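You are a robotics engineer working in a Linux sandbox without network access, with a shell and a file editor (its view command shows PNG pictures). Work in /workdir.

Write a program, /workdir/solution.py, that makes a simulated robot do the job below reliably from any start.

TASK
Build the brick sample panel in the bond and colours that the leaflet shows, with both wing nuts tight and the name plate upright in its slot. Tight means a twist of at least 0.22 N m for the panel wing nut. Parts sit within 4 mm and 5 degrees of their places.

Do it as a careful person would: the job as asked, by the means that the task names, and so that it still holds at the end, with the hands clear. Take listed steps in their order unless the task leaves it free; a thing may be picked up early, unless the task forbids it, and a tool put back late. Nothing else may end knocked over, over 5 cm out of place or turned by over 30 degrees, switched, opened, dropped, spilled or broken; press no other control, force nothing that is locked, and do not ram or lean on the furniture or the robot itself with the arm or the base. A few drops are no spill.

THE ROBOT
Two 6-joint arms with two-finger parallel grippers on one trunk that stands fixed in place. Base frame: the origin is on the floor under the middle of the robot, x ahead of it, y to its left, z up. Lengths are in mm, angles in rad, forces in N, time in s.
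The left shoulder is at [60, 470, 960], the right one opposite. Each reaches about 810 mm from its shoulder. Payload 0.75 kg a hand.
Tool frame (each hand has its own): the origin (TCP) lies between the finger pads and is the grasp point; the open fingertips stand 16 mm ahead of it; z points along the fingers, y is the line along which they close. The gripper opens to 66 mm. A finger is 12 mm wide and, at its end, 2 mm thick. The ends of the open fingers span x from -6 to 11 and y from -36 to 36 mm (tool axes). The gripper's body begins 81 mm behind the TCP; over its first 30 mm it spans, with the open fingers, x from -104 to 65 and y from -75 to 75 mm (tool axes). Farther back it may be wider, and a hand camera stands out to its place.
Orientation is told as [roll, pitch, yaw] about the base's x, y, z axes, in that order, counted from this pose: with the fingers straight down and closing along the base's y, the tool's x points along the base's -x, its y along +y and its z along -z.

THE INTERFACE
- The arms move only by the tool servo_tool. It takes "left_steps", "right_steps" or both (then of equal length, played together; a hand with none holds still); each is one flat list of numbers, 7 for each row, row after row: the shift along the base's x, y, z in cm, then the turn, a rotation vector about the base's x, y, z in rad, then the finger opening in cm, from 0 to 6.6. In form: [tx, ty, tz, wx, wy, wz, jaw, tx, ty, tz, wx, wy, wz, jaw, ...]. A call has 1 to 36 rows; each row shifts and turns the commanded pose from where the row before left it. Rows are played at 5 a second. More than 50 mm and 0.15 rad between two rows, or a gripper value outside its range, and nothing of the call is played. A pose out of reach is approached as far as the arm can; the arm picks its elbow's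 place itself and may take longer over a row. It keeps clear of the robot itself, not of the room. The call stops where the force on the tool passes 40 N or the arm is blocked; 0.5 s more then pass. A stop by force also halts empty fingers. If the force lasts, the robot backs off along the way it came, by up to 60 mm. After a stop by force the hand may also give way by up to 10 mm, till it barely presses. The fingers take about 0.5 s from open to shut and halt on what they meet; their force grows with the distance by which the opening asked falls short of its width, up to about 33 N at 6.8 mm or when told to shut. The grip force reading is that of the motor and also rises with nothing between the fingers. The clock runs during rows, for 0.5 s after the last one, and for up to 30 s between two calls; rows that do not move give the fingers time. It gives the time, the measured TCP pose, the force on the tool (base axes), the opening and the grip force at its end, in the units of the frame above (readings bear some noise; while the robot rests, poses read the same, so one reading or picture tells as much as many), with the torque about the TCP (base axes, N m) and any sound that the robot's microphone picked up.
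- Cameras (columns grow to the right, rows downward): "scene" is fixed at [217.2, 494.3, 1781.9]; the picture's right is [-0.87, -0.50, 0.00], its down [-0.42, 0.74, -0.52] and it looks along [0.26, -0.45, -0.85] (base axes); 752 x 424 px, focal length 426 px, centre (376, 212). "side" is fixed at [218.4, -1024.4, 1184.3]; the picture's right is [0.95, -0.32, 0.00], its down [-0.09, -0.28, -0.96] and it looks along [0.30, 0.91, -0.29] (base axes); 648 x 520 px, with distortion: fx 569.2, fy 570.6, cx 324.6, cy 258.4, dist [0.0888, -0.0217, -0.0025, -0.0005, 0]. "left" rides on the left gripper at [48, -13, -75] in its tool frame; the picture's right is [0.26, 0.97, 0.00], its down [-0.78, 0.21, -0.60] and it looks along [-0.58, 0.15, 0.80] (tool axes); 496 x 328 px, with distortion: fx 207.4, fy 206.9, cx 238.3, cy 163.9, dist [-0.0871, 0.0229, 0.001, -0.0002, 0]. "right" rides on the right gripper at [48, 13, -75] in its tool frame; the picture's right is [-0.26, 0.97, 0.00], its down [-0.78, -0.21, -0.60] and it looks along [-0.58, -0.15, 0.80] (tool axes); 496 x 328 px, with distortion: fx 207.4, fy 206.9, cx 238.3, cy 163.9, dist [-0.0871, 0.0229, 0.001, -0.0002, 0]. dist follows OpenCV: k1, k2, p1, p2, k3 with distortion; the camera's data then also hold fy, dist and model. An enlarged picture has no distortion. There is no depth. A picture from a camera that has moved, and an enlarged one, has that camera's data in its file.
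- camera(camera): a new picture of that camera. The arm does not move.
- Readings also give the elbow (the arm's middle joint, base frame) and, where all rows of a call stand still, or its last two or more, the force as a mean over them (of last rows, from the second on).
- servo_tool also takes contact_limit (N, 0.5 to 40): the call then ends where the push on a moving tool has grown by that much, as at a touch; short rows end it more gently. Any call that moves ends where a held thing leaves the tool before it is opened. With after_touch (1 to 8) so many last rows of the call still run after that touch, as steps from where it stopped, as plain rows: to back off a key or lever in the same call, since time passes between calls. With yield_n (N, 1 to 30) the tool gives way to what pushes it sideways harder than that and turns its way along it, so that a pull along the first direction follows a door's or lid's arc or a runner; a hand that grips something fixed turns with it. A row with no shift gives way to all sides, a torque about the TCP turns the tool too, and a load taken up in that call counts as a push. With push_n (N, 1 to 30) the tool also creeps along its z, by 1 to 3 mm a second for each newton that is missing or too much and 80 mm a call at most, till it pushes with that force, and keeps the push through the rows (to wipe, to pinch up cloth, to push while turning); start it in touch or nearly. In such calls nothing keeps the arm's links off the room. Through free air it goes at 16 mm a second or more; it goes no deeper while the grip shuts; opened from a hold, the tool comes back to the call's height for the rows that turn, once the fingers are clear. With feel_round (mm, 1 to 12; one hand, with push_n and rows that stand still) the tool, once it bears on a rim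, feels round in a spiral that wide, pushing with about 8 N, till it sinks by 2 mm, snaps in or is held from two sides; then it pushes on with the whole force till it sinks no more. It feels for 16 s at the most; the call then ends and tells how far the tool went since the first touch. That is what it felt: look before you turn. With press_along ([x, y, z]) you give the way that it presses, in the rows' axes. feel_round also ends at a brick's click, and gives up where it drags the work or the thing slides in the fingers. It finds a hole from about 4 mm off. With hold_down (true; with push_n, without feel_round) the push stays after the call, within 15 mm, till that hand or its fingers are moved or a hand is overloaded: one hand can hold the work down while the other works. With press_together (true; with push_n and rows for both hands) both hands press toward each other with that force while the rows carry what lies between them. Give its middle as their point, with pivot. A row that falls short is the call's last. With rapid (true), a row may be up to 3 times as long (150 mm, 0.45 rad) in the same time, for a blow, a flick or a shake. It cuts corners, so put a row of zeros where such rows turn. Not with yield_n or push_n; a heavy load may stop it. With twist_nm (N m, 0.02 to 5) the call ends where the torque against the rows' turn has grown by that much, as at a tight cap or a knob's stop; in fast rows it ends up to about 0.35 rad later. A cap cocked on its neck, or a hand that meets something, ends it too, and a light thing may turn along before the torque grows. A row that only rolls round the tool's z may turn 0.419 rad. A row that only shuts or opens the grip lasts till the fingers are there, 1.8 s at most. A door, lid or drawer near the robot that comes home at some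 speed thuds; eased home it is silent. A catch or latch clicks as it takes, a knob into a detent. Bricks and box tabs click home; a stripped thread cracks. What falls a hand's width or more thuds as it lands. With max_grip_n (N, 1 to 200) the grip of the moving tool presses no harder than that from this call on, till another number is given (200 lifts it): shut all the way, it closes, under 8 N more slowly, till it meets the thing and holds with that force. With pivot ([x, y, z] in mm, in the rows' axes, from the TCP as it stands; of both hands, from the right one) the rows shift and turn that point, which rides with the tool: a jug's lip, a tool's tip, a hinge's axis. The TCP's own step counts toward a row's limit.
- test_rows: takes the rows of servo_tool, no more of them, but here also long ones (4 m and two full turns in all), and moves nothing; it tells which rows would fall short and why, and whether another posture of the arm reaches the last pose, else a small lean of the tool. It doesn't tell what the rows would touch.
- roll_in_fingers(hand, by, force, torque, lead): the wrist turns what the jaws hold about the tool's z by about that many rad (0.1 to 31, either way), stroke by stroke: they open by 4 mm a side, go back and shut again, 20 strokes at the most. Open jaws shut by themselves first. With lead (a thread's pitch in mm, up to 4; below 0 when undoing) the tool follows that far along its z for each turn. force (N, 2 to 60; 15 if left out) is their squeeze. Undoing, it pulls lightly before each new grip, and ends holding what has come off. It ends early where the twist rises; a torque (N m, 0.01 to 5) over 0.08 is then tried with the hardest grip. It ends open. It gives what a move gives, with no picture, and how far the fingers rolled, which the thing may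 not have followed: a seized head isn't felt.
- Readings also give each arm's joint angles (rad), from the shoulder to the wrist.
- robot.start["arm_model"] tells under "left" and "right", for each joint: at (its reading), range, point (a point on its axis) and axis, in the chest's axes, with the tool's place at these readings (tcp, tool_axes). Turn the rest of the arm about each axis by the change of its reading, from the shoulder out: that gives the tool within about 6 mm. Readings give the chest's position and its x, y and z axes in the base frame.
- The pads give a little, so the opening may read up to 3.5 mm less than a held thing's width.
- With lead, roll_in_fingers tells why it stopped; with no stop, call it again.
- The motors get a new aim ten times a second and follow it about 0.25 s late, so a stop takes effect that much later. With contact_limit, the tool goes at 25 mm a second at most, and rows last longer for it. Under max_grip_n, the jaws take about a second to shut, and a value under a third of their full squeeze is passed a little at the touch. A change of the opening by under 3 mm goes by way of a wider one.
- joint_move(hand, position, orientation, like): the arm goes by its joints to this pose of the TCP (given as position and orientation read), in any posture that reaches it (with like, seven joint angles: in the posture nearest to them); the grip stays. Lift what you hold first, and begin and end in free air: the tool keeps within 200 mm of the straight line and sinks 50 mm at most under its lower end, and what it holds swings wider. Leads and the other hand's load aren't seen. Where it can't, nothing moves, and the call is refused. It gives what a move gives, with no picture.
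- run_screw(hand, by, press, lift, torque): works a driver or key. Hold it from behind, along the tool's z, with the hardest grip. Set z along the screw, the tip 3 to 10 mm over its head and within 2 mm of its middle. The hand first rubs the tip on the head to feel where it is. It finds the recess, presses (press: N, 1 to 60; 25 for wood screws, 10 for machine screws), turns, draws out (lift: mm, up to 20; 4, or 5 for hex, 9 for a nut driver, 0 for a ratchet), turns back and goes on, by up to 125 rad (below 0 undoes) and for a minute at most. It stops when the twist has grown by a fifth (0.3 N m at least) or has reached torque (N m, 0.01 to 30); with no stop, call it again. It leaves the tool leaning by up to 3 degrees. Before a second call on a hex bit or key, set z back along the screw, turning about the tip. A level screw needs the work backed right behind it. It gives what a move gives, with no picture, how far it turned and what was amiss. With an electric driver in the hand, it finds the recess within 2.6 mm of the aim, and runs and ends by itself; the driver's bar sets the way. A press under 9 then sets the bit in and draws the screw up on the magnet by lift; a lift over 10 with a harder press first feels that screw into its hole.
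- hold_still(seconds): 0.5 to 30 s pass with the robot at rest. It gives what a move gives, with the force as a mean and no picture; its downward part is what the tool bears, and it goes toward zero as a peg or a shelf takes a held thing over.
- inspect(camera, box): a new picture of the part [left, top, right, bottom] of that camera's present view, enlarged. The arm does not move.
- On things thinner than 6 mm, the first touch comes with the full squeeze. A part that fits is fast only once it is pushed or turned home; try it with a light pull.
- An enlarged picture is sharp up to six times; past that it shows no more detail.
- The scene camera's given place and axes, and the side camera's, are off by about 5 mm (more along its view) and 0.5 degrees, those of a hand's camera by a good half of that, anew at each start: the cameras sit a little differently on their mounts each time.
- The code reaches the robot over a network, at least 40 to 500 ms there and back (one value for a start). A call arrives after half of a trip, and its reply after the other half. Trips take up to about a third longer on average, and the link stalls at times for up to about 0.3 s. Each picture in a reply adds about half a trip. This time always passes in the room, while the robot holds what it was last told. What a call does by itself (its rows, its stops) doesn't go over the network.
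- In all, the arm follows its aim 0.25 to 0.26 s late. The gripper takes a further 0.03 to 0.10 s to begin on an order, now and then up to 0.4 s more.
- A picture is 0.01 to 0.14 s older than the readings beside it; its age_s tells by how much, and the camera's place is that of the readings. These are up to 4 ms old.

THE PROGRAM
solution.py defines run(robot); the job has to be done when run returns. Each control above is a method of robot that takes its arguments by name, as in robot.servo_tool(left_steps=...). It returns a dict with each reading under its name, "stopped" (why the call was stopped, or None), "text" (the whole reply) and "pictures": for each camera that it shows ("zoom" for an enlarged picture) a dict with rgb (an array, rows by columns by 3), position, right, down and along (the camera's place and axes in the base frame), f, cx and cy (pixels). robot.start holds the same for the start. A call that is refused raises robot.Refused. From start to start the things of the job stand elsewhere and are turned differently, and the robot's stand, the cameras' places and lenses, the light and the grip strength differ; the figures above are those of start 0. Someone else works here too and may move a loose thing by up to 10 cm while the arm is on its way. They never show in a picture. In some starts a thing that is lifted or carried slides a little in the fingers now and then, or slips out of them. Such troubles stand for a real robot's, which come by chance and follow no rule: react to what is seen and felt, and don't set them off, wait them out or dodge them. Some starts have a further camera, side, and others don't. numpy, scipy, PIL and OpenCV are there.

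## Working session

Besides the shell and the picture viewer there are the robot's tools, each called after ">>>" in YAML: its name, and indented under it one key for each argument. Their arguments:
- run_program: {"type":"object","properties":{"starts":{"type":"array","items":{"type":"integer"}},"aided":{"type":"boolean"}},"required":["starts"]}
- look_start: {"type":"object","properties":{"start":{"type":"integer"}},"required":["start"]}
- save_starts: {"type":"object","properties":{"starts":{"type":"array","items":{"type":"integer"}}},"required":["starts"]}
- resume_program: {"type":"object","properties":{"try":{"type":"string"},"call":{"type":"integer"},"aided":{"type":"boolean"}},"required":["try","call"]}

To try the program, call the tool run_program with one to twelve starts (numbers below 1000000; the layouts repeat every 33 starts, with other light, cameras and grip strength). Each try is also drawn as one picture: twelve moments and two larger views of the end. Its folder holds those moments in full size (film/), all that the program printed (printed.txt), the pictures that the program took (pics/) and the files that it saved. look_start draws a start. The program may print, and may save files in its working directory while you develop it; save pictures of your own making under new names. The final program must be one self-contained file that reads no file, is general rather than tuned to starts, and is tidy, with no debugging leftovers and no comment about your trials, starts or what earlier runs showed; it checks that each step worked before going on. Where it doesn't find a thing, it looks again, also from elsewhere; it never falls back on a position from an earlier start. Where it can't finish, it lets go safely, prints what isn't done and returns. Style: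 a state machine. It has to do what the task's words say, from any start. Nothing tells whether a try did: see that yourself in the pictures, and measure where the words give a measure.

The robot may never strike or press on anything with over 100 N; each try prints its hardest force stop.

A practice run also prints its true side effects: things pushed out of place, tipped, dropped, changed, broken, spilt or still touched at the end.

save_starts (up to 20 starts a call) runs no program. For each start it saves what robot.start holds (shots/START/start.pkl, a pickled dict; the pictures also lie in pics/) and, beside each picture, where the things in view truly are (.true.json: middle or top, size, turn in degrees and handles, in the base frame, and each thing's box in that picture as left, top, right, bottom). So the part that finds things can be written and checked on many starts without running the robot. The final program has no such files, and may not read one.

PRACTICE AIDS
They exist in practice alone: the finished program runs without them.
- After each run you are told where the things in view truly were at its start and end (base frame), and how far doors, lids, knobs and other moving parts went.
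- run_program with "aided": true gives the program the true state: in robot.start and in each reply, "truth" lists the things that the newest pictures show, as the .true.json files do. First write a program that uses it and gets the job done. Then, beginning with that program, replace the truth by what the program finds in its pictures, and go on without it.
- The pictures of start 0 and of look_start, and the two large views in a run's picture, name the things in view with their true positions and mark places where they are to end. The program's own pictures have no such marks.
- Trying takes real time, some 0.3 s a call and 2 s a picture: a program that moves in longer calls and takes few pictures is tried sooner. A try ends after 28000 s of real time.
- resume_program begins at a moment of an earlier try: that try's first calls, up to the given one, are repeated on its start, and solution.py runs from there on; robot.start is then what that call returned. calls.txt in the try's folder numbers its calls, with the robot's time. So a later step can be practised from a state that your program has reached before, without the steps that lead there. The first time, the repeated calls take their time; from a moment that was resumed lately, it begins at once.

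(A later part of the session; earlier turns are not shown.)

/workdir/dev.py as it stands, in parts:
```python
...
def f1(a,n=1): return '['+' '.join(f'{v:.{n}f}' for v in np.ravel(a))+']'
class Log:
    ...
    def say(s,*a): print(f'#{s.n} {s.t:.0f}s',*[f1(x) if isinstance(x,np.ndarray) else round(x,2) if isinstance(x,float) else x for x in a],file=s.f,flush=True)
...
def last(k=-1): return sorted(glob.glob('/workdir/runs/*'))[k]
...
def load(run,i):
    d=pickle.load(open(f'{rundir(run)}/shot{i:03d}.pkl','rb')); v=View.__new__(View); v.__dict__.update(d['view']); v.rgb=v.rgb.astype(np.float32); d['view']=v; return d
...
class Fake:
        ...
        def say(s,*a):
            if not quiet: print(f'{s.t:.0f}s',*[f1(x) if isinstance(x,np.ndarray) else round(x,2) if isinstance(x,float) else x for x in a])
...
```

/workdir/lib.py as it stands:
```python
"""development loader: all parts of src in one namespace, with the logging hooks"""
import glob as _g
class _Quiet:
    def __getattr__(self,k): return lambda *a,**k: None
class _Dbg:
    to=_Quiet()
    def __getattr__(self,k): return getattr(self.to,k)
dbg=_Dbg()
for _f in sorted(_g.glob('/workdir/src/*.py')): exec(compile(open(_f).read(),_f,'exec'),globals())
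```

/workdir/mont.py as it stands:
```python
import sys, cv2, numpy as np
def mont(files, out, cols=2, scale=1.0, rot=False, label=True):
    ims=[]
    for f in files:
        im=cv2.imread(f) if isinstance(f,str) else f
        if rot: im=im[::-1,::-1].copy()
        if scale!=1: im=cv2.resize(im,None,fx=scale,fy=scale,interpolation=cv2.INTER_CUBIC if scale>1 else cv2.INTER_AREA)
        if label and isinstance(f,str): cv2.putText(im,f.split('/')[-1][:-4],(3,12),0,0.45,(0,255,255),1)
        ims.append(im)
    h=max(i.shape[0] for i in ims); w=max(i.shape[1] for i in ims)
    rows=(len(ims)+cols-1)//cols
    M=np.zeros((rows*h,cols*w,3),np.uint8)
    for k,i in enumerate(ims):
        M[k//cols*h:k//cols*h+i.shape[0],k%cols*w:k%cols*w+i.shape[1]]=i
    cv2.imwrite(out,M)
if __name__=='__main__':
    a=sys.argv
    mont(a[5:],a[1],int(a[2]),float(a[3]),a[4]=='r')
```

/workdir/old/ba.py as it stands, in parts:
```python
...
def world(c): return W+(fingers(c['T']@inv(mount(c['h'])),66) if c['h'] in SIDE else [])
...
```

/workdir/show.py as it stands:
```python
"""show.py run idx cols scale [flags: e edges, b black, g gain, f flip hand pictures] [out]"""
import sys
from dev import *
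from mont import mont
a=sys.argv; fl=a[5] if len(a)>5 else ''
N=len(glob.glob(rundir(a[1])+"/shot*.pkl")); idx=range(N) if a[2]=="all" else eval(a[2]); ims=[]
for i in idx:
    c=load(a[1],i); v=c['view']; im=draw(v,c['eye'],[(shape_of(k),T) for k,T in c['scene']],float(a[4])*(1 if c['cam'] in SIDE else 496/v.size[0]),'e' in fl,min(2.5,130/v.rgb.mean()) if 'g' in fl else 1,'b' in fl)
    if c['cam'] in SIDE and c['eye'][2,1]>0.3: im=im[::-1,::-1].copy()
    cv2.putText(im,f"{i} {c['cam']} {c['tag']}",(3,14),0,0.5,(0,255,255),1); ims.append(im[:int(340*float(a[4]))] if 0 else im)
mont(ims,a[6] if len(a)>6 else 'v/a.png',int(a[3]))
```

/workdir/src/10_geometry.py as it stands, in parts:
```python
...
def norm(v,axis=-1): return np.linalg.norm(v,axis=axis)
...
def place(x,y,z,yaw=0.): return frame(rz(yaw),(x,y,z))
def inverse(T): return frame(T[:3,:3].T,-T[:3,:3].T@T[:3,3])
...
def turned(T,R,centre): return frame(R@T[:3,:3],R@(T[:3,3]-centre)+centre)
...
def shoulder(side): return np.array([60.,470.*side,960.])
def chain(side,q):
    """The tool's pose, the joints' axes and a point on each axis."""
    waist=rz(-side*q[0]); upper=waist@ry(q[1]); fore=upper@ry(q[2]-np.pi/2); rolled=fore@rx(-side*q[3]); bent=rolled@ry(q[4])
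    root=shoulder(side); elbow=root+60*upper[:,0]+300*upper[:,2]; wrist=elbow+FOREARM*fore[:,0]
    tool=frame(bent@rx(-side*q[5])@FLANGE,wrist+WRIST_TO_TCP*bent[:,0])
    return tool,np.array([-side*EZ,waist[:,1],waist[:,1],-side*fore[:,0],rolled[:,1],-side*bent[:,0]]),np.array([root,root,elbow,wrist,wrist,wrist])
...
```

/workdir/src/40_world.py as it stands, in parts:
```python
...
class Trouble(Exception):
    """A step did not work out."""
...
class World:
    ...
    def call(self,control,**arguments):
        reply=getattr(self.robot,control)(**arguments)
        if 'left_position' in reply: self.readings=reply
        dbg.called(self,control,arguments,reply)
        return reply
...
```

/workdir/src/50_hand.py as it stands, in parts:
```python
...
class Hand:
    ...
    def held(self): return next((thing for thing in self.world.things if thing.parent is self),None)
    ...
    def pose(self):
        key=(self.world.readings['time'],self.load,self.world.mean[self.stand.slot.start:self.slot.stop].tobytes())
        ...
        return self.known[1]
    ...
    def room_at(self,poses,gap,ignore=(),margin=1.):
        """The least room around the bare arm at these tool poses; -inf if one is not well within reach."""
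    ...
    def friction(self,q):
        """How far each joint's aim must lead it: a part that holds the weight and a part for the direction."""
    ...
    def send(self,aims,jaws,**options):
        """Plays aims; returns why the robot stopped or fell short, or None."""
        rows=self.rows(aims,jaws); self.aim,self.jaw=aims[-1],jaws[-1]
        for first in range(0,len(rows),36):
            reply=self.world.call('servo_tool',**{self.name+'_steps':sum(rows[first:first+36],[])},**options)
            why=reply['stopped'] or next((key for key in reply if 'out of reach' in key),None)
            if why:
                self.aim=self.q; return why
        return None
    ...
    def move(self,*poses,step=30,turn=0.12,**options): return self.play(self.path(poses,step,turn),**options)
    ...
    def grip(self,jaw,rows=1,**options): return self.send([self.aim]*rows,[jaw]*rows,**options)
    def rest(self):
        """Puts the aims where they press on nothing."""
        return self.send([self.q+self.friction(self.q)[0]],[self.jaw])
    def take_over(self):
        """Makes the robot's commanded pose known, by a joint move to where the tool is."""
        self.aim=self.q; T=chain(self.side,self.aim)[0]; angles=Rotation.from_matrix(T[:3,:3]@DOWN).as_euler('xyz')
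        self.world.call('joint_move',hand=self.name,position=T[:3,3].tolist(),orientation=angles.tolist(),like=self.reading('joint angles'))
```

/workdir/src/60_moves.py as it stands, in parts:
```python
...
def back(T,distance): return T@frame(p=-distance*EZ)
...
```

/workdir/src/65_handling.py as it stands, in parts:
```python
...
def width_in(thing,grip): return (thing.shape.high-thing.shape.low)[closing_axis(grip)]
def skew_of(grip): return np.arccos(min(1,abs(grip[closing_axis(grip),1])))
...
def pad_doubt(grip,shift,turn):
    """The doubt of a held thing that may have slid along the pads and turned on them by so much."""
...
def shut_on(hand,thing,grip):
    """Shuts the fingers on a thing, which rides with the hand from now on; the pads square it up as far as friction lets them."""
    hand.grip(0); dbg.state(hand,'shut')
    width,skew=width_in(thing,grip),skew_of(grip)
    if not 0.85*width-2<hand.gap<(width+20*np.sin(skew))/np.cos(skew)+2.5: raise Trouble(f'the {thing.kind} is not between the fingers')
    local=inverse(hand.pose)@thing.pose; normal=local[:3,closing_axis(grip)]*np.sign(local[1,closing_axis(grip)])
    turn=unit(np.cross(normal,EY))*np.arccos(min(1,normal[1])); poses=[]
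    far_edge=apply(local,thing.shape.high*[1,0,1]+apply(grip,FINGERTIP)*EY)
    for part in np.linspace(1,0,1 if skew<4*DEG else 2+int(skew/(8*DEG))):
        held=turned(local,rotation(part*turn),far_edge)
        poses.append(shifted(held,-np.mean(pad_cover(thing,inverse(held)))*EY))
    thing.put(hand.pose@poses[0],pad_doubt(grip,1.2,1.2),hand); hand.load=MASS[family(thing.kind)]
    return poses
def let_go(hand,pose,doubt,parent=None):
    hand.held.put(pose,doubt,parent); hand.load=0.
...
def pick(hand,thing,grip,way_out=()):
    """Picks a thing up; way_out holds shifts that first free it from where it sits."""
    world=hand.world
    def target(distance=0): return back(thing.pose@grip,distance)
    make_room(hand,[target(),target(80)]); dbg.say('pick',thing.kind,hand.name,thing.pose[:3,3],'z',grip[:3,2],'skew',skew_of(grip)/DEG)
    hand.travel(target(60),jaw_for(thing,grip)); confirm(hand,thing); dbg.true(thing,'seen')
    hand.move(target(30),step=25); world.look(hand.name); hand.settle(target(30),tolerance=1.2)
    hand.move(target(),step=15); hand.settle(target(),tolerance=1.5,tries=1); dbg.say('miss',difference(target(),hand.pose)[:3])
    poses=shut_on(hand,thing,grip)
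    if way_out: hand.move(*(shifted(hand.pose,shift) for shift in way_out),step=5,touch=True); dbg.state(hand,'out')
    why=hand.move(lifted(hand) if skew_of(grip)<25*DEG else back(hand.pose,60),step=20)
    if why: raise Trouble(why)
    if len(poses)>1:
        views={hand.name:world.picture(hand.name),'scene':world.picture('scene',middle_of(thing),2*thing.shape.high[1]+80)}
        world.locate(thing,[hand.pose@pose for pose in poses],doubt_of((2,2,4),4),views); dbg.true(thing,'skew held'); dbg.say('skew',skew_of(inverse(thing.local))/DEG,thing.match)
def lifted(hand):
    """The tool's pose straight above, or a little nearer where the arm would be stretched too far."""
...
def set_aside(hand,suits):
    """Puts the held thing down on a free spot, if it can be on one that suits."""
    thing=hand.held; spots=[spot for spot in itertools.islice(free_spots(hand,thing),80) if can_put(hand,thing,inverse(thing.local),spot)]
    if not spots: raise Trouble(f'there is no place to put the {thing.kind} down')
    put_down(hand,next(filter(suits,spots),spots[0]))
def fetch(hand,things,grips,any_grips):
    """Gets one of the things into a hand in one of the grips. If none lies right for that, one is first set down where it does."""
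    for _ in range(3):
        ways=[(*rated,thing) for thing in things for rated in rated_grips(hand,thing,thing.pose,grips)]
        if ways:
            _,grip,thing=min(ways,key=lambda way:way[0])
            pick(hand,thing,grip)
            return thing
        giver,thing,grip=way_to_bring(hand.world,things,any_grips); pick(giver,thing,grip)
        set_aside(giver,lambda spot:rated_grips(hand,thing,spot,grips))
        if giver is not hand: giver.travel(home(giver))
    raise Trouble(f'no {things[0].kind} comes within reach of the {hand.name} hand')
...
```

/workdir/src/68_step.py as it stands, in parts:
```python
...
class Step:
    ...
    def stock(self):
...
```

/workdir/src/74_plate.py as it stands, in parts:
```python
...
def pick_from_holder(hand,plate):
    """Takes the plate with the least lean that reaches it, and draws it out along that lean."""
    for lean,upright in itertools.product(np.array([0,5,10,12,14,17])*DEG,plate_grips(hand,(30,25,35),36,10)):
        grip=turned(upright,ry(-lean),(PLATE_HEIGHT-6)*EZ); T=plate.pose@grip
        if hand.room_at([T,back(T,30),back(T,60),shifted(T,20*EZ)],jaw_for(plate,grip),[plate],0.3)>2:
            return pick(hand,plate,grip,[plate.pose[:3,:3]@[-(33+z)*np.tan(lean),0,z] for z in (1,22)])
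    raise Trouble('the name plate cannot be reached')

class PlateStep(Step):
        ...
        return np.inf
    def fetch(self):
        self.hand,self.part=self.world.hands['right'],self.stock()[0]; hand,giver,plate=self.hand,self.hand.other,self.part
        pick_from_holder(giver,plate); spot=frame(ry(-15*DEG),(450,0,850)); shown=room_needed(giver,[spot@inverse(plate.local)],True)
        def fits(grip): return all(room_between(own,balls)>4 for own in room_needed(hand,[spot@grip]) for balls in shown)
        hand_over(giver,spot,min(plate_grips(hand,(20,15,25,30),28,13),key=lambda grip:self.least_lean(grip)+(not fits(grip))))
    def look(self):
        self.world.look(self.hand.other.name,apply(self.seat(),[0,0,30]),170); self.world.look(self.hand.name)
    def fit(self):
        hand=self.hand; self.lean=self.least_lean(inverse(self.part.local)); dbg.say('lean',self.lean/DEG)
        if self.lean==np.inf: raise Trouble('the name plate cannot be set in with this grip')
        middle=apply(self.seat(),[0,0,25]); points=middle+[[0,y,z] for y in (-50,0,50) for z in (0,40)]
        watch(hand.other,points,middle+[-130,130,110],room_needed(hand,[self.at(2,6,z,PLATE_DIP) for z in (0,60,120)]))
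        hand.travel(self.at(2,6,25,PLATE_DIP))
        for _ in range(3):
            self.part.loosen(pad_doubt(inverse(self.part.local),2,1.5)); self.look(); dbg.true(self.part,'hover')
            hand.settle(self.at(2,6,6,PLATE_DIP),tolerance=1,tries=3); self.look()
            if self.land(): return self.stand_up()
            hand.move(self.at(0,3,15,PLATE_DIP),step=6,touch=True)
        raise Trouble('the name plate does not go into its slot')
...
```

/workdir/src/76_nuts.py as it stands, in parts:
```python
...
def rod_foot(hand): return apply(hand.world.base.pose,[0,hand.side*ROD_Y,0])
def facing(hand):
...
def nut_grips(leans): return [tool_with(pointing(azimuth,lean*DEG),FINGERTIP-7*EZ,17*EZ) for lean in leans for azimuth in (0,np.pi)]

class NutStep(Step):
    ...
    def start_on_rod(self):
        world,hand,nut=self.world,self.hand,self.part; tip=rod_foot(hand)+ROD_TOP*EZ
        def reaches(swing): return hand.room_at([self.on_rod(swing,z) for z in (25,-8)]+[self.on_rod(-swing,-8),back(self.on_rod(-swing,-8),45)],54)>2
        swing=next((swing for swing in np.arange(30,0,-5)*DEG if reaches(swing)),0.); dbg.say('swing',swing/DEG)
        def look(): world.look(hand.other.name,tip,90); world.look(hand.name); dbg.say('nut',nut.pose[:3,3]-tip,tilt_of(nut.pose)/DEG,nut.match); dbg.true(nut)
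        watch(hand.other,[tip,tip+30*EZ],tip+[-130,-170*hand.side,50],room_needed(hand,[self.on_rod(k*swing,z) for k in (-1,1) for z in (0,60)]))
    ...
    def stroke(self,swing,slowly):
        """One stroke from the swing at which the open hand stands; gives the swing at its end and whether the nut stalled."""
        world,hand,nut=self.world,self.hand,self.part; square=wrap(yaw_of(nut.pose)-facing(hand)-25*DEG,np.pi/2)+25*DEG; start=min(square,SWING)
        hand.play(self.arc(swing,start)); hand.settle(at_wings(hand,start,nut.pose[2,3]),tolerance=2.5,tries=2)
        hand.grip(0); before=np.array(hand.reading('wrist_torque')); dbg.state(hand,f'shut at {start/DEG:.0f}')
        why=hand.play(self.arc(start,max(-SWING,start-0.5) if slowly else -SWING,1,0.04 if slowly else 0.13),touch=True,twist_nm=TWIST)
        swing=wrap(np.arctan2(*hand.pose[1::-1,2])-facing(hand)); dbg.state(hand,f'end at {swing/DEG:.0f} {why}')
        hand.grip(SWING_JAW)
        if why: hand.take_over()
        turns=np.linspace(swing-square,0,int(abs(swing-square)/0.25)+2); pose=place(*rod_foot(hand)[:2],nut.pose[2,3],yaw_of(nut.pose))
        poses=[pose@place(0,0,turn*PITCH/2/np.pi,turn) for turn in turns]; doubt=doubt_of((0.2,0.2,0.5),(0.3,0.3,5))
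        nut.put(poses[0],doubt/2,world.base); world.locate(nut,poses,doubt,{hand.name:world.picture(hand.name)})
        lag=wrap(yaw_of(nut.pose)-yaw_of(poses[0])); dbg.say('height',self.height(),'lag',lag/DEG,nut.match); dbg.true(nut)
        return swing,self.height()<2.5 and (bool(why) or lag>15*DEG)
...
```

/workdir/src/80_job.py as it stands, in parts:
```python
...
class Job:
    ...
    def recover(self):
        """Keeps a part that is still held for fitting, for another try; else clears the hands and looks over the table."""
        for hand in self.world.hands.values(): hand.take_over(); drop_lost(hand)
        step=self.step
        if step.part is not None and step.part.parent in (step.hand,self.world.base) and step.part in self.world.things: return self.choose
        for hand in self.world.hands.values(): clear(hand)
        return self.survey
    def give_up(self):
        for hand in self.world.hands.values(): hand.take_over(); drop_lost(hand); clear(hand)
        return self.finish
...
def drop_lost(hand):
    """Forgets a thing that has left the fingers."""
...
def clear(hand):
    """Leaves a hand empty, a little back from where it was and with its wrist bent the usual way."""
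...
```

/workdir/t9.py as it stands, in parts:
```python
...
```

```bash
cd /workdir; ./lg "^$" 1 200
```

```text
/workdir/runs/045_start34
#0 0s look 0 left q0.74 n28 x2.5 hand[0.0 0.0 0.0][0.0 0.0 0.0]
#0 0s look 1 right q0.74 n34 x2.5 hand[0.0 0.0 0.0][0.0 0.0 0.0]
#0 0s look 2 scene q0.59 n578 x2.9
#0 0s look 3 right q0.50 n475 x1.9 hand[-2.4 1.5 1.1][1.3 0.9 1.6]
#0 0s look 4 left q0.53 n466 x3.7 hand[0.3 -5.0 1.2][1.8 -5.6 -0.4]
#0 0s look 5 side q0.55 n673 x2.5
#2 4s pick plate left [689.9 275.1 744.9] z [0.2 -0.5 -0.9] skew 10.0
#4 8s look 6 left q0.55 n209 x2.9 hand[-1.7 3.5 3.2][0.1 -0.1 0.0]
#4 8s located plate [5.8]
#4 8s confirm 0.58 yellow
#4 8s seen plate est [687.8 275.5 767.9] yaw 0.1 tilt 2.9 | true [690 275 768] 0.0 0
#6 10s look 7 left q0.53 n197 x1.9 hand[-1.0 -0.4 -0.3][0.2 0.0 -0.1]
#12 19s miss [2.3 0.7 1.7]
#13 20s shut left [684.7 323.7 795.1] q [0.04 1.14 0.68 0.68 1.14 1.38] F [-8.8 0.4 0.3] M [0.05 0.15 0.05] gap 3.6 28.1
#14 22s TEXT ['stopped in row 7 (left hand): the force on the tool passed its limit at 40 N (the readings are from after the stop); the commanded pose is now the measured one']
#14 22s out left [680.4 323.2 795.7] q [0.04 1.09 0.76 0.68 1.09 1.36] F [4.4 -0.9 -0.1] M [0.05 0.11 -0.16] gap 2.9 27.5
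#17 24s RELOCATED 1 [29.2 33.3 24.1]
#17 24s look 8 left q0.61 n274 x1.9 hand[0.1 0.8 0.7][0.1 -0.1 0.1] plate[0.7 0.9 1.5][0.1 2.0 0.1] m0.89
#17 24s look 9 scene q0.61 n328 x3.2 plate[1.3 1.8 2.6][-0.8 -2.6 -0.5] m0.48
#17 24s located plate [8.9 4.8]
#17 24s skew held plate est [692.8 276.2 862.2] yaw -0.1 tilt 11.4 | true [692 273 860] 1.0 16
#17 24s skew 4.37 0.89
#21 34s look 10 left q0.50 n312 x2.2 hand[1.6 -0.5 -0.3][-0.2 0.2 0.3] plate[2.1 0.3 0.9][-0.1 -0.2 0.8] m0.55
#22 34s look 11 right q0.54 n465 x1.5 hand[2.4 -0.8 0.4][0.2 -0.2 -0.2] plate[0.2 -0.5 -0.0][0.0 -0.1 -0.0] m0.38
#23 34s look 12 scene q0.66 n690 x2.6 plate[-0.3 -0.1 -0.2][-0.3 0.3 0.0] m0.43
#23 34s shown plate est [447.7 -1.0 886.1] yaw 0.4 tilt 16.5 | true [447 -7 884] 1.0 21
#25 38s look 13 right q0.54 n460 x2.5 hand[-0.9 -0.8 -1.4][-0.2 0.3 -0.0] plate[0.0 -0.4 0.1][-0.1 -0.2 -0.0] m0.40
#30 45s miss [-1.2 0.1 -0.5]
#31 45s look 14 left q0.53 n315 x1.2 hand[0.2 -0.4 0.0][-0.0 -0.0 0.0] plate[0.1 -0.3 0.8][0.1 -0.1 0.1] m0.56
#32 47s shut right [440.2 -37.0 910.2] q [0.85 0.55 1.35 0.00 0.80 2.36] F [-0.2 0.7 2.2] M [0.10 -0.15 0.02] gap 2.9 28.4
#35 50s look 15 left q0.55 n358 x0.9 hand[-0.2 -0.1 -0.6][0.0 0.1 0.0] plate[0.1 -0.2 0.0][0.1 0.3 -0.2] m0.31
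#36 50s look 16 right q0.56 n293 x0.9 hand[-0.1 0.0 0.2][0.0 -0.0 0.0] plate[0.1 0.1 0.6][-0.1 -0.3 0.0] m0.65
#36 50s taken plate est [445.9 -1.6 890.2] yaw 0.3 tilt 16.9 | true [447 -6 885] 1.0 17
#36 50s lean 28.0
#39 58s look 17 left q0.44 n419 x3.2 hand[0.4 1.4 -0.9][-0.0 0.3 0.3] plate[2.0 -3.5 -3.1][0.9 -0.6 0.2] m0.65
#40 58s look 18 right q0.58 n244 x2.1 hand[-0.6 0.1 1.1][0.1 0.1 -0.1] plate[0.0 -0.1 -0.1][0.0 0.2 0.1] m0.73
#40 58s hover plate est [617.0 -62.4 804.5] yaw 2.0 tilt 29.1 | true [617 -63 803] 2.0 29
#44 63s look 19 left q0.45 n355 x2.9 hand[-0.2 -0.7 0.2][-0.0 0.1 -0.0] plate[-0.4 -0.3 -0.7][-0.1 0.1 0.0] m0.65
#45 63s look 20 right q0.57 n228 x1.8 hand[-0.2 -0.1 0.4][0.0 -0.0 0.0] plate[-0.2 0.2 0.2][0.0 0.0 0.0] m0.75
#46 67s corner [-1.8 -5.2 6.4 106.1 -1.7 4.9]
#46 67s  right [598.1 -90.6 800.3] q [0.60 0.92 1.12 0.16 0.50 1.94] F [7.6 5.7 0.5] M [-0.07 0.00 0.06] gap 2.9 27.8
#47 67s snap 21 left 
#48 69s slid [-2.3 -5.8 0.9 100.6 0.6 7.4]
#48 69s  right [597.2 -96.2 802.4] q [0.59 0.90 1.16 0.17 0.47 1.92] F [5.9 6.0 0.5] M [-0.07 0.05 0.05] gap 2.9 28.0
#49 72s level [-1.0 -0.8 1.1 101.1 -1.2 -0.9]
#49 72s  right [599.5 -92.4 799.8] q [0.62 0.93 1.07 -0.00 0.56 2.10] F [-3.5 -2.5 3.0] M [0.18 -0.12 -0.04] gap 2.9 27.8
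#50 72s look 22 left q0.45 n333 x1.7 hand[0.3 0.1 -0.1][0.0 0.0 0.0] plate[-0.4 -0.6 -1.3][-0.3 -0.1 -0.0] m0.58
#51 72s look 23 right q0.56 n245 x1.6 hand[-0.5 0.3 -0.4][-0.0 0.0 0.0] plate[-0.6 0.6 0.4][0.0 0.0 0.1] m0.74
#51 72s seen [-1.6 -1.5 1.1 101.1 -1.6 -1.9]
#51 72s  plate est [610.7 -59.7 777.0] yaw -0.1 tilt 28.8 | true [611 -61 776] 0.0 29
#53 74s snap 24 left 
#54 77s miss [0.2 -1.0 0.0]
#55 77s snap 25 left 
#57 79s look 26 left q0.46 n416 x2.5 hand[0.2 -0.4 0.4][0.0 -0.1 -0.0]
#58 79s look 27 right q0.52 n279 x1.9 hand[-0.3 0.0 -0.1][0.0 0.2 -0.1]
#58 79s stood plate est [621.9 -59.4 767.5] yaw -0.1 tilt 0.5 | true [622 -60 768] 0.0 0
#58 79s rel [0.4 0.6 -0.6] [-0.3 0.3 -0.1] 0.65
#58 79s ok True
#58 79s pick nut left [618.2 383.1 740.0] z [0.3 0.0 -1.0] skew 0.0
#60 84s look 28 left q0.65 n129 x1.5 hand[-0.4 -1.1 0.2][-0.1 0.1 -0.2]
#60 84s located nut [5.7]
#60 84s confirm 0.57 yellow
#60 84s seen nut est [617.7 383.7 751.4] yaw -1.8 tilt 0.0
#62 86s look 29 left q0.68 n105 x1.1 hand[0.2 -0.5 0.3][-0.0 -0.1 -0.1]
#68 95s miss [-3.8 0.8 -1.2]
#69 96s shut left [614.7 385.0 764.4] q [0.12 0.83 1.31 0.07 0.77 0.13] F [-0.7 0.8 3.2] M [-0.06 0.09 0.03] gap 39.0 27.8
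#72 102s look 30 left q0.55 n303 x2.6 hand[-0.9 -1.2 -1.5][-0.1 -0.0 -0.1] nut[0.3 -1.1 -1.9][-0.3 -0.4 -0.2] m0.51
#73 102s look 31 scene q0.68 n297 x2.0 nut[0.0 -0.1 -0.1][-0.0 -0.0 -0.0]
#73 102s to put nut est [483.1 59.8 775.3] yaw -1.1 tilt 0.8
#79 110s look 32 left q0.56 n401 x1.6 hand[-0.3 -0.4 0.3][0.0 -0.1 -0.1]
#79 110s put nut est [484.5 59.2 751.5] yaw -0.3 tilt 0.0
#79 110s pick nut left [484.5 59.2 740.0] z [0.7 0.0 -0.7] skew 0.0
#81 114s look 33 left q0.47 n537 x3.1 hand[-1.5 0.8 -0.7][0.4 0.0 -0.1]
#81 114s located nut [6.6]
#81 114s confirm 0.66 yellow
#81 114s seen nut est [483.8 59.4 751.5] yaw -0.4 tilt 0.0
#83 116s look 34 left q0.49 n450 x2.0 hand[-0.1 0.6 -1.2][0.1 0.1 0.0]
#89 125s miss [-2.9 -1.3 -3.2]
#90 126s shut left [477.6 59.0 763.5] q [0.94 0.89 1.43 -1.13 0.70 1.91] F [-2.1 2.6 1.6] M [0.02 -0.02 -0.02] gap 38.8 27.8
#91 128s swing 10.0
#94 136s look 35 right q0.48 n69 x0.8 hand[-0.1 -0.2 0.8][-0.1 -0.2 0.1] nut[1.0 -0.3 0.2][-0.3 -0.7 0.0] m0.39
#95 136s look 36 left q0.42 n95 x2.0 hand[-0.2 -0.2 -1.0][0.3 0.0 -0.0] nut[-0.3 -0.2 -0.2][0.2 -0.2 0.0] m0.39
#95 136s nut [10.0 -6.6 19.7] 1.06 0.39
#95 136s  nut est [679.5 142.1 1050.2] yaw -16.6 tilt 1.1
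#96 139s TEXT ['left hand out of reach, approached as far as the arm can: row 1 (row 1: the arm is stretched; short by 10.0 mm and 0.0 rad)']
#99 142s look 37 right q0.53 n57 x1.0 hand[-0.2 -0.1 -0.0][-0.1 -0.0 0.0] nut[0.1 0.1 1.1][-0.1 -0.3 -0.0] m0.61
#100 142s look 38 left q0.42 n96 x0.9 hand[-0.4 -0.7 0.1][-0.1 0.1 -0.0] nut[-0.4 -0.7 0.1][-0.1 -0.1 0.0] m0.34
#100 142s nut [1.5 -3.1 1.2] 1.67 0.34
#100 142s  nut est [670.9 145.7 1031.8] yaw -16.3 tilt 1.7
#104 147s look 39 right q0.57 n60 x0.5 hand[-0.1 -0.1 0.2][0.0 0.0 0.0] nut[-0.2 0.1 -0.3][-0.0 -0.0 0.0] m0.69
#105 147s look 40 left q0.38 n95 x1.1 hand[-0.1 0.0 -0.3][0.1 0.0 0.0] nut[-0.1 -0.0 -0.2][0.1 0.0 0.1] m0.37
#105 147s nut [3.5 -0.8 0.5] 2.51 0.37
#105 147s  nut est [672.8 148.1 1031.0] yaw -16.4 tilt 2.5
#109 152s look 41 right q0.53 n68 x0.9 hand[-0.1 -0.2 0.0][-0.0 0.0 0.0] nut[-0.2 0.1 -1.0][0.1 0.4 0.0] m0.54
#110 152s look 42 left q0.43 n97 x1.2 hand[0.2 0.5 -0.2][0.2 -0.0 0.0] nut[0.3 0.5 -0.2][0.1 -0.1 0.1] m0.38
#110 152s nut [2.7 1.5 13.9] 1.23 0.38
#110 152s  nut est [672.1 150.2 1044.5] yaw -16.0 tilt 1.2
#114 158s look 43 right q0.56 n59 x0.3 hand[-0.1 0.0 0.0][-0.0 0.0 0.0] nut[0.2 -0.1 0.0][-0.0 0.0 -0.0] m0.68
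#115 158s look 44 left q0.41 n97 x1.5 hand[-0.2 -0.1 -0.2][0.2 -0.0 -0.2] nut[-0.1 -0.1 -0.2][0.2 -0.1 -0.1] m0.39
#115 158s nut [2.7 -2.0 -0.5] 2.09 0.39
#115 158s  nut est [672.1 146.8 1030.0] yaw -16.7 tilt 2.1
#119 163s look 45 right q0.52 n67 x1.1 hand[-0.1 -0.1 0.4][0.0 -0.0 0.0] nut[-0.0 0.0 0.1][0.0 0.1 -0.0] m0.43
#120 163s look 46 left q0.42 n104 x1.5 hand[-0.5 -0.8 0.2][-0.1 0.0 -0.1] nut[-0.5 -0.8 0.2][-0.1 -0.0 0.0] m0.36
#120 163s nut [1.7 -1.9 2.6] 1.46 0.36
#120 163s  nut est [671.3 146.8 1033.1] yaw -16.5 tilt 1.5
#124 168s look 47 right q0.56 n58 x0.8 hand[-0.0 -0.1 0.0][-0.0 0.0 0.0] nut[-0.1 0.0 -0.8][0.1 0.3 0.0] m0.65
#125 168s look 48 left q0.41 n100 x1.1 hand[0.1 0.3 -0.4][0.1 0.0 0.1] nut[0.2 0.3 -0.1][0.3 -0.1 0.1] m0.37
#125 168s nut [2.6 -1.0 -0.1] 1.42 0.37
#125 168s  nut est [672.0 147.6 1030.4] yaw -17.0 tilt 1.4
#129 173s look 49 right q0.57 n60 x1.5 hand[0.4 -0.6 -0.3][-0.0 0.0 -0.0] nut[-0.0 0.1 0.1][0.1 0.3 0.0] m0.64
#130 173s look 50 left q0.37 n103 x0.7 hand[-0.1 -0.3 -0.0][-0.1 0.0 0.0] nut[-0.1 -0.3 0.0][-0.1 -0.1 0.1] m0.32
#130 173s nut [2.6 -0.8 0.7] 0.45 0.32
#130 173s  nut est [672.2 147.7 1031.2] yaw -16.7 tilt 0.5
#134 179s look 51 right q0.56 n56 x0.7 hand[0.2 -0.3 0.1][-0.0 -0.0 -0.0] nut[-0.2 0.1 -0.0][0.1 0.2 0.0] m0.65
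#135 179s look 52 left q0.43 n98 x0.5 hand[0.1 0.2 -0.1][0.0 -0.0 0.0] nut[0.1 0.2 -0.2][0.1 0.0 0.1] m0.38
#135 179s nut [2.0 -1.4 -0.4] 1.31 0.38
#135 179s  nut est [671.5 147.3 1030.1] yaw -17.0 tilt 1.3
#135 179s Traceback (most recent call last):
  File "/workdir/dev.py", line 42, in session
    try: f(robot)
         ~^^^^^^^
  File "solution.py", line 13, in test
    st=NutStep(w,'left'); st.fetch(); st.fit()
                                      ~~~~~~^^
  File "/workdir/src/76_nuts.py", line 32, in fit
    self.start_on_rod(); self.run_down()
    ~~~~~~~~~~~~~~~~~^^
  File "/workdir/src/76_nuts.py", line 44, in start_on_rod
    else: raise Trouble('the wing nut does not go on its rod')
          ^^^^^^^^^^^^^^^^^^^^^^^^^^^^^^^^^^^^^^^^^^^^^^^^^^^^
lib.Trouble: the wing nut does not go on its rod
#135 179s MARK crash real 310s
```

```bash
cd /workdir; python3 - <<'EOF'
from dev import *
rec=pickle.load(open(last()+'/rec.pkl','rb'))
for r in rec[-44:-8]: print(r['h'][0],r['n'],'T' if r['touch'] else ' ','goal',f1(r['goal'],2),'step',f1((r['goal']-r['start'])*1000,0),'miss',f1((r['q']-r['goal'])*1000,0),'lead',f1((r['aim']-r['q'])*1000,0),'xyz',f1(chain(SIDE[r['h']],r['q'])[0][:3,3]-chain(SIDE[r['h']],r['goal'])[0][:3,3]),r['why'] and 'STOP')
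print(r['lag'].round(3))
EOF
python3 show.py - "[21,22,24,25,26,35,41,42]" 4 1 e
```

```text
l 1   goal [0.12 0.76 1.34 0.06 0.80 0.14] step [1 1 8 -9 -23 24] miss [-1 -1 -1 7 14 -26] lead [7 4 31 -25 -53 40] xyz [-2.3 -0.5 0.4] None
l 3   goal [0.12 0.83 1.30 0.06 0.76 0.14] step [-1 80 -42 -8 -49 26] miss [1 -3 -5 6 18 -17] lead [2 5 19 -26 -60 34] xyz [-1.5 -1.5 2.1] None
l 1   goal [0.12 0.83 1.30 0.06 0.76 0.14] step [-1 3 5 -6 -18 17] miss [-3 -3 7 10 9 -24] lead [6 6 24 -31 -54 43] xyz [-3.7 0.5 -1.1] None
l 4   goal [0.12 0.71 1.28 0.07 0.92 0.12] step [-0 -122 -28 5 150 -8] miss [0 5 -16 -0 19 -6] lead [6 -33 29 -19 -51 24] xyz [0.6 -0.3 1.6] None
l 11   goal [0.79 0.92 1.03 -0.11 1.04 0.91] step [671 208 -236 -179 105 794] miss [0 -13 23 5 -17 -18] lead [8 15 9 -29 -31 41] xyz [-1.8 0.1 1.3] None
l 1   goal [0.79 0.94 1.02 -0.10 1.04 0.91] step [-1 36 -31 -2 12 18] miss [1 -10 22 0 -18 -9] lead [7 16 -9 -26 -14 36] xyz [-1.5 0.7 -0.4] None
l 1   goal [0.79 0.94 1.02 -0.10 1.04 0.91] step [-1 10 -22 -0 18 9] miss [1 -10 21 0 -18 -9] lead [7 19 -12 -25 -10 39] xyz [-1.2 0.4 -0.1] None
l 3 T goal [0.79 0.97 1.02 -0.11 1.01 0.91] step [-1 36 -20 -4 -8 16] miss [1 -4 2 2 -2 -9] lead [7 16 3 -27 -36 41] xyz [-0.1 -0.8 1.5] None
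l 3 T goal [0.81 0.85 1.08 -0.10 1.06 0.91] step [16 -115 54 5 63 2] miss [-4 -1 4 2 -5 -5] lead [12 -24 18 -23 -19 37] xyz [1.2 1.4 -0.7] None
l 8   goal [1.02 0.74 1.57 -1.10 0.78 1.93] step [216 -116 489 -1003 -272 1031] miss [-5 -16 22 17 -42 -38] lead [13 -4 0 -47 6 70] xyz [-3.7 -1.5 -0.9] None
l 2   goal [0.98 0.81 1.51 -1.13 0.74 1.93] step [-35 90 -89 -42 6 37] miss [-2 -12 21 2 -29 -22] lead [8 30 -18 -38 12 59] xyz [-3.3 -0.4 -1.0] None
l 1   goal [0.98 0.81 1.51 -1.13 0.74 1.93] step [3 10 -20 -4 30 25] miss [-3 -8 18 -6 -37 -12] lead [14 30 -19 -31 24 53] xyz [-2.0 -2.0 -2.0] None
l 1   goal [0.98 0.81 1.51 -1.13 0.74 1.93] step [3 8 -18 6 37 12] miss [-3 -6 17 -1 -28 -14] lead [15 30 -22 -27 19 58] xyz [-2.2 -0.0 -2.8] None
l 1   goal [0.98 0.81 1.51 -1.13 0.74 1.93] step [3 6 -17 1 28 14] miss [-3 -6 15 -3 -28 -7] lead [16 32 -23 -27 22 54] xyz [-1.6 -0.7 -2.1] None
l 1   goal [0.98 0.81 1.51 -1.13 0.74 1.93] step [3 6 -15 3 28 7] miss [-1 -4 13 1 -30 -9] lead [15 31 -23 -28 27 58] xyz [-2.6 -2.0 -3.0] None
l 3   goal [0.94 0.89 1.43 -1.14 0.72 1.92] step [-37 81 -92 -15 4 -7] miss [-1 -3 12 -5 -20 -7] lead [10 31 -25 -31 19 53] xyz [-1.8 -0.8 -2.0] None
l 1   goal [0.94 0.89 1.43 -1.14 0.72 1.92] step [1 3 -12 5 20 7] miss [-1 -3 12 2 -25 -7] lead [11 32 -27 -29 26 58] xyz [-2.6 -1.6 -2.8] None
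l 4   goal [0.94 0.73 1.45 -1.00 0.76 1.73] step [-0 -153 22 139 51 -184] miss [1 3 -5 5 -0 -8] lead [10 -12 4 -33 3 57] xyz [-0.4 -1.4 -0.7] None
r 13   goal [0.67 0.88 0.51 0.26 0.73 0.47] step [76 30 -579 221 127 -1590] miss [1 11 3 9 -6 -5] lead [0 -17 -22 3 8 -4] xyz [0.2 2.1 -8.3] None
l 11   goal [0.49 0.73 0.65 -0.09 0.96 0.25] step [-453 2 -797 894 204 -1468] miss [3 112 -208 10 104 5] lead [7 -85 186 -37 -128 46] xyz [8.5 -7.5 -2.3] None
l 2   goal [0.49 0.73 0.71 -0.08 0.93 0.25] step [-4 -115 263 -5 -137 -3] miss [4 211 -476 6 248 1] lead [0 0 0 0 0 0] xyz [12.0 -8.3 23.5] STOP
l 3   goal [0.49 0.73 0.71 -0.08 0.93 0.25] step [-4 -211 476 -6 -248 -1] miss [8 1 27 -35 -47 57] lead [1 -19 -21 -0 18 -6] xyz [3.2 -2.3 -5.3] None
l 1   goal [0.49 0.73 0.71 -0.08 0.93 0.25] step [-8 -1 -27 35 47 -57] miss [8 -2 27 -32 -36 55] lead [-3 -6 -48 6 33 -5] xyz [1.5 -1.7 -4.9] None
l 1   goal [0.49 0.74 0.70 -0.09 0.94 0.25] step [-8 9 -35 32 45 -58] miss [6 -9 31 -23 -36 48] lead [-3 31 -56 0 38 -3] xyz [0.6 -1.6 -1.9] None
l 1   goal [0.49 0.74 0.70 -0.09 0.94 0.25] step [-6 9 -31 23 36 -48] miss [4 1 12 -20 -24 48] lead [-3 25 -40 0 29 -7] xyz [2.0 -1.1 -2.1] None
l 4 T goal [0.49 0.73 0.76 -0.09 0.89 0.26] step [-4 -9 44 12 -22 -36] miss [1 -12 7 -19 -32 45] lead [-1 -5 -14 3 16 -7] xyz [3.3 0.2 9.6] None
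l 1   goal [0.49 0.74 0.69 -0.08 0.94 0.25] step [-2 23 -74 29 85 -59] miss [2 2 14 -20 -21 46] lead [-1 23 -44 4 29 -9] xyz [2.4 0.8 -3.9] None
l 1   goal [0.49 0.74 0.69 -0.08 0.94 0.25] step [-2 -2 -14 20 21 -46] miss [2 -0 7 -16 -19 45] lead [-2 -17 -40 2 30 -10] xyz [2.4 0.1 0.2] None
l 1   goal [0.49 0.74 0.69 -0.08 0.94 0.25] step [-2 0 -7 16 19 -45] miss [2 -2 -22 -18 5 39] lead [-2 -5 -12 7 8 -7] xyz [1.9 1.0 11.0] None
l 1   goal [0.49 0.73 0.70 -0.08 0.93 0.25] step [-1 -4 35 18 -18 -36] miss [1 4 10 -13 -23 36] lead [0 -21 -18 4 10 -6] xyz [2.8 -0.3 -3.3] None
l 1   goal [0.49 0.73 0.70 -0.08 0.93 0.25] step [-1 -4 -10 13 23 -36] miss [1 -3 7 -8 -13 33] lead [0 -15 -40 1 28 -6] xyz [1.0 -0.1 1.3] None
l 5 T goal [0.49 0.73 0.76 -0.09 0.88 0.26] step [-1 -5 49 1 -33 -21] miss [1 -7 -2 -8 -19 35] lead [0 -11 -10 1 11 -10] xyz [2.2 -0.9 8.3] None
l 1   goal [0.49 0.74 0.70 -0.08 0.94 0.25] step [-2 17 -60 17 72 -45] miss [2 2 9 -10 -9 34] lead [-3 22 -44 5 26 -9] xyz [0.6 0.1 -4.2] None
l 1   goal [0.49 0.74 0.70 -0.08 0.94 0.25] step [-2 -2 -9 10 9 -34] miss [-0 4 -12 -5 3 28] lead [-1 -22 -25 2 16 -6] xyz [1.5 0.4 1.8] None
l 1   goal [0.49 0.74 0.70 -0.08 0.94 0.25] step [0 -4 12 5 -3 -28] miss [-0 2 6 -3 -18 31] lead [0 -21 -18 1 11 -11] xyz [2.1 -0.5 -1.7] None
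l 1   goal [0.49 0.73 0.70 -0.08 0.93 0.25] step [-1 -3 1 -0 12 -31] miss [1 -5 20 -3 -9 28] lead [0 -15 -33 0 29 -10] xyz [-1.1 0.6 -4.3] None
[[ 0.    1.    1.    1.18]
 [ 0.03  1.16  0.96  1.13]
 [-0.02  1.03  0.8   1.57]
 [-0.    1.36  1.09  0.99]
 [ 0.01  1.09  0.98  2.3 ]
 [ 0.02  0.95  1.    1.19]]
```

View /workdir/v/a.png

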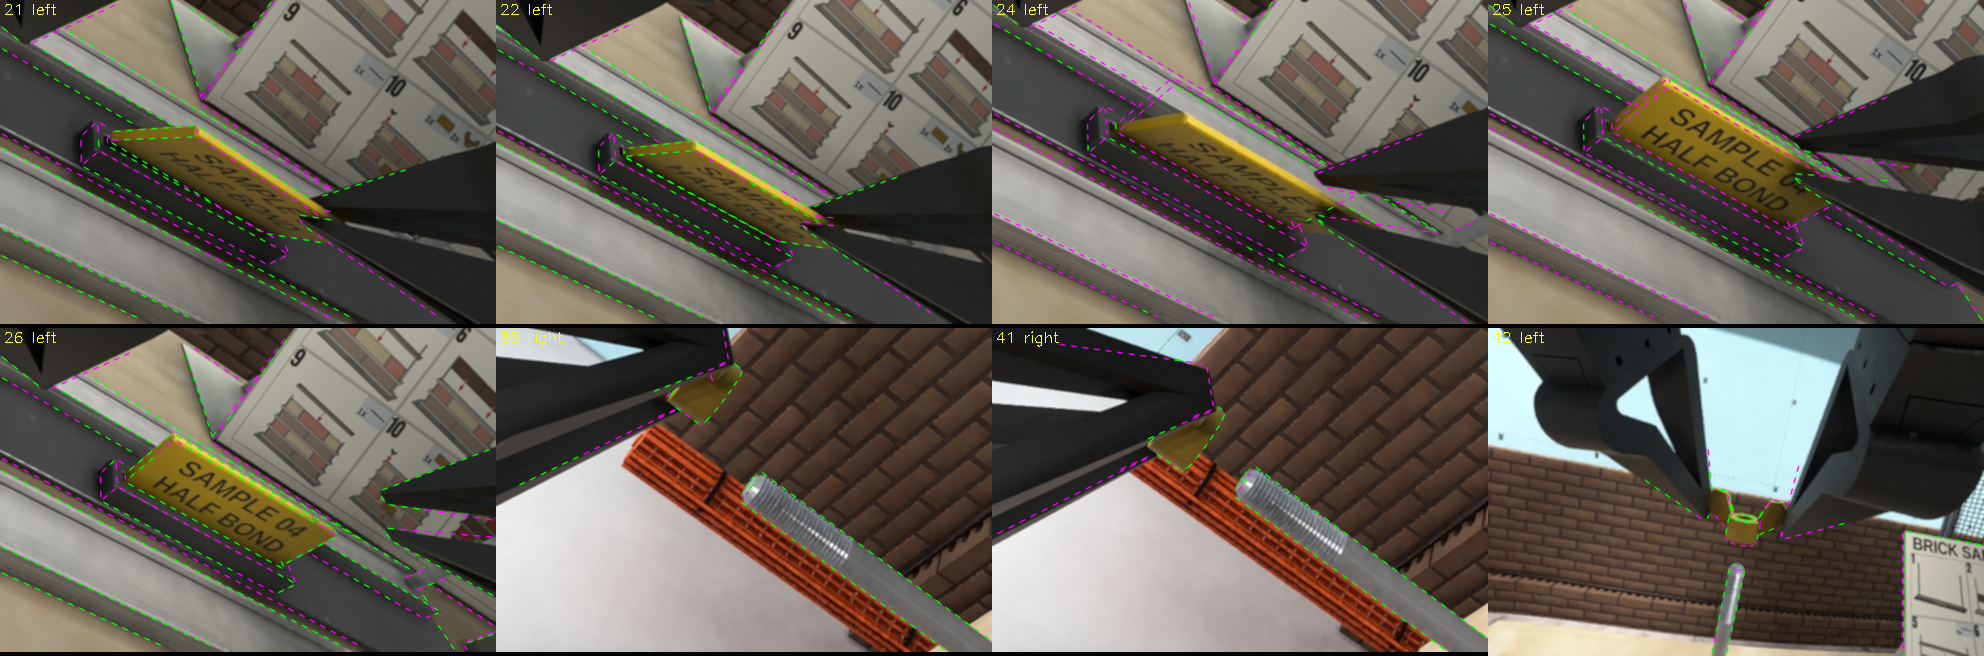

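```bash
cd /workdir; grep -n "rest()" src/*.py; python3 - <<'EOF'
def sub(path,old,new,count=1):
    s=open(path).read(); assert old in s,(path,old); open(path,'w').write(s.replace(old,new,count))
p='src/50_hand.py'
sub(p,"self.aim=self.q; return why","self.take_over(); return why")
s=open(p).read(); s=s[:s.index("    def rest(self):")]+'''    def take_over(self):
        """Makes the robot's commanded pose known, by a joint move to the aims that hold the tool where it is."""
        self.aim=self.q+self.friction(self.q)[0]; T=chain(self.side,self.aim)[0]; angles=Rotation.from_matrix(T[:3,:3]@DOWN).as_euler('xyz')
        self.world.call('joint_move',hand=self.name,position=T[:3,3].tolist(),orientation=angles.tolist(),like=np.insert(self.aim,2,0).tolist())
'''; open(p,'w').write(s)
p='src/65_handling.py'
sub(p,"1 if skew<4*DEG else 2+","1 if skew<4*DEG or width<5 else 2+")
sub(p,"thing.put(hand.pose@poses[0],pad_doubt(grip,1.2,1.2),hand)","thing.put(hand.pose@poses[0],pad_doubt(grip,1.2+10*skew,1.2),hand)")
sub(p,"""    why=hand.move(lifted(hand) if skew_of(grip)<25*DEG else back(hand.pose,60),step=20)
    if why: raise Trouble(why)
""","""    for _ in range(3):
        why=hand.move(lifted(hand) if skew_of(grip)<25*DEG else back(hand.pose,60),step=20)
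        if has_lost(hand): raise Trouble(f'the {thing.kind} has left the fingers')
        if not why: break
    else: raise Trouble(why)
""")
sub(p,"def let_go(","def has_lost(hand): return hand.held is not None and hand.gap<0.4*width_in(hand.held,inverse(hand.held.local))\ndef let_go(")
p='src/80_job.py'
sub(p,'''    thing=hand.held
    if thing is not None and hand.gap<0.4*width_in(thing,inverse(thing.local)):
        hand.world.things.remove(thing); hand.load=0.''','''    if has_lost(hand): hand.world.things.remove(hand.held); hand.load=0.''')
sub(p,"hand.take_over(); drop_lost(hand)\n        step","drop_lost(hand)\n        step")
sub(p,"hand.take_over(); drop_lost(hand); clear(hand)","drop_lost(hand); clear(hand)")
sub('src/74_plate.py',"[-(33+z)*np.tan(lean),0,z] for z in (1,22)","[-(14+z)*np.tan(lean),0,z] for z in (2,18)")
p='src/76_nuts.py'
sub(p,"        if why: hand.take_over()\n","")
s=open(p).read(); a=s.index("    def fetch(self):"); b=s.index("    def fit(self):")
s=s[:a]+'''    def fetch(self):
        nearest=min(self.stock(),key=lambda nut:norm(nut.pose[:3,3]-shoulder(self.hand.side)))
        grips=[grip for grip in nut_grips((48,52,42,36,30)) if self.swing_in(grip)>0]
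        self.part=fetch(self.hand,[nearest],grips,lambda hand:nut_grips((30,15,45,0)))
    def on_rod(self,swing,z,grip=None):
        """The tool's pose when the nut in this grip, or the one that is held, is upright at z over the rod's tip."""
        tip=rod_foot(self.hand)+ROD_TOP*EZ; T=place(*tip+z*EZ)@(inverse(self.part.local) if grip is None else grip)
        return turned(T,rz(facing(self.hand)+swing-np.arctan2(T[1,2],T[0,2])),tip)
    def swing_in(self,grip):
        """How far to each side the hand can swing round the rod in this grip."""
        for swing in np.arange(30,5,-5)*DEG:
            poses=[self.on_rod(swing,z,grip) for z in (20,-8)]+[back(self.on_rod(-swing,-8,grip),distance) for distance in (0,45)]
            if self.hand.room_at(poses,54)>2: return swing
        return 0.
'''+s[b:]
a=s.index("        def reaches(swing)"); b=s.index("        def look()")
s=s[:a]+"        swing=self.swing_in(inverse(nut.local)); dbg.say('swing',swing/DEG)\n"+s[b:]
open(p,'w').write(s)
EOF
OMP_NUM_THREADS=1 python3 t9.py 0 16 2>&1 | grep "pick\|swing\|rror"| cut -c1-170
```

```text
src/50_hand.py:225:        if self.load>0.1: self.come_to_rest()
0s pick plate left [690.0 275.0 745.0] z [0.2 -0.5 -0.8] skew 12.0
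39s pick nut right [590.0 -514.0 740.0] z [0.7 0.0 -0.7] skew 0.0
49s swing 30.0
83s pick nut left [530.0 450.0 740.0] z [0.7 0.0 -0.7] skew 0.0
93s swing 15.0
0s pick plate left [640.0 275.0 745.0] z [0.0 -0.5 -0.9] skew 0.0
41s pick nut right [559.0 -457.0 740.0] z [0.3 0.0 -1.0] skew 0.0
57s pick nut right [395.0 0.0 740.0] z [0.7 0.0 -0.7] skew 0.0
64s swing 30.0
100s pick nut left [530.0 450.0 740.0] z [0.7 0.0 -0.7] skew 0.0
110s swing 30.0
```

>>> run_program:
  starts: [34]
  aided: true

```text
start 34: the program ran to its end; ended at 256 s after 163 calls; force stops 0; side effects: none; picture: runs/046_start34/film.png
truly, at the start (base frame, mm): brick slip middle [394.0, 313.0, 768.0], turned -88.0 degrees; brick slip middle [469.0, -415.0, 768.0], turned -84.0 degrees; joint rail middle [386.0, -41.0, 746.0], turned -88.0 degrees; half brick slip middle [584.0, 260.0, 768.0], turned -79.0 degrees; brick slip middle [399.0, -427.0, 768.0], turned -78.0 degrees; half brick slip middle [657.0, 253.0, 768.0], turned -97.0 degrees; joint rail middle [448.0, -20.0, 746.0], turned -88.0 degrees; brick slip middle [524.0, 291.0, 768.0], turned -90.0 degrees; brick slip middle [527.0, -464.0, 768.0], turned -88.0 degrees; joint rail middle [513.0, -68.0, 746.0], turned -93.0 degrees; half brick slip middle [580.0, -348.0, 768.0], turned -96.0 degrees; brick slip middle [480.0, 347.0, 768.0], turned -89.0 degrees; half brick slip middle [645.0, -385.0, 768.0], turned -97.0 degrees; joint rail middle [583.0, -47.0, 746.0], turned -90.0 degrees; name plate middle [690.0, 275.0, 768.0], turned -90.0 degrees; panel wing nut middle [644.0, -506.0, 751.0], turned -119.0 degrees
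truly, at the end (base frame, mm): brick slip middle [394.0, 313.0, 768.0], turned -88.0 degrees; brick slip middle [469.0, -415.0, 768.0], turned -84.0 degrees; joint rail middle [386.0, -41.0, 746.0], turned -88.0 degrees; half brick slip middle [584.0, 260.0, 768.0], turned -79.0 degrees; brick slip middle [399.0, -427.0, 768.0], turned -78.0 degrees; half brick slip middle [657.0, 253.0, 768.0], turned -97.0 degrees; joint rail middle [448.0, -20.0, 746.0], turned -88.0 degrees; brick slip middle [524.0, 291.0, 768.0], turned -90.0 degrees; brick slip middle [527.0, -464.0, 768.0], turned -88.0 degrees; joint rail middle [513.0, -68.0, 746.0], turned -93.0 degrees; half brick slip middle [580.0, -348.0, 768.0], turned -96.0 degrees; brick slip middle [480.0, 347.0, 768.0], turned -89.0 degrees; half brick slip middle [645.0, -385.0, 768.0], turned -97.0 degrees; joint rail middle [583.0, -47.0, 746.0], turned -90.0 degrees; name plate middle [623.0, -61.0, 768.0], turned -90.0 degrees; panel wing nut middle [644.0, -506.0, 751.0], turned -119.0 degrees
```

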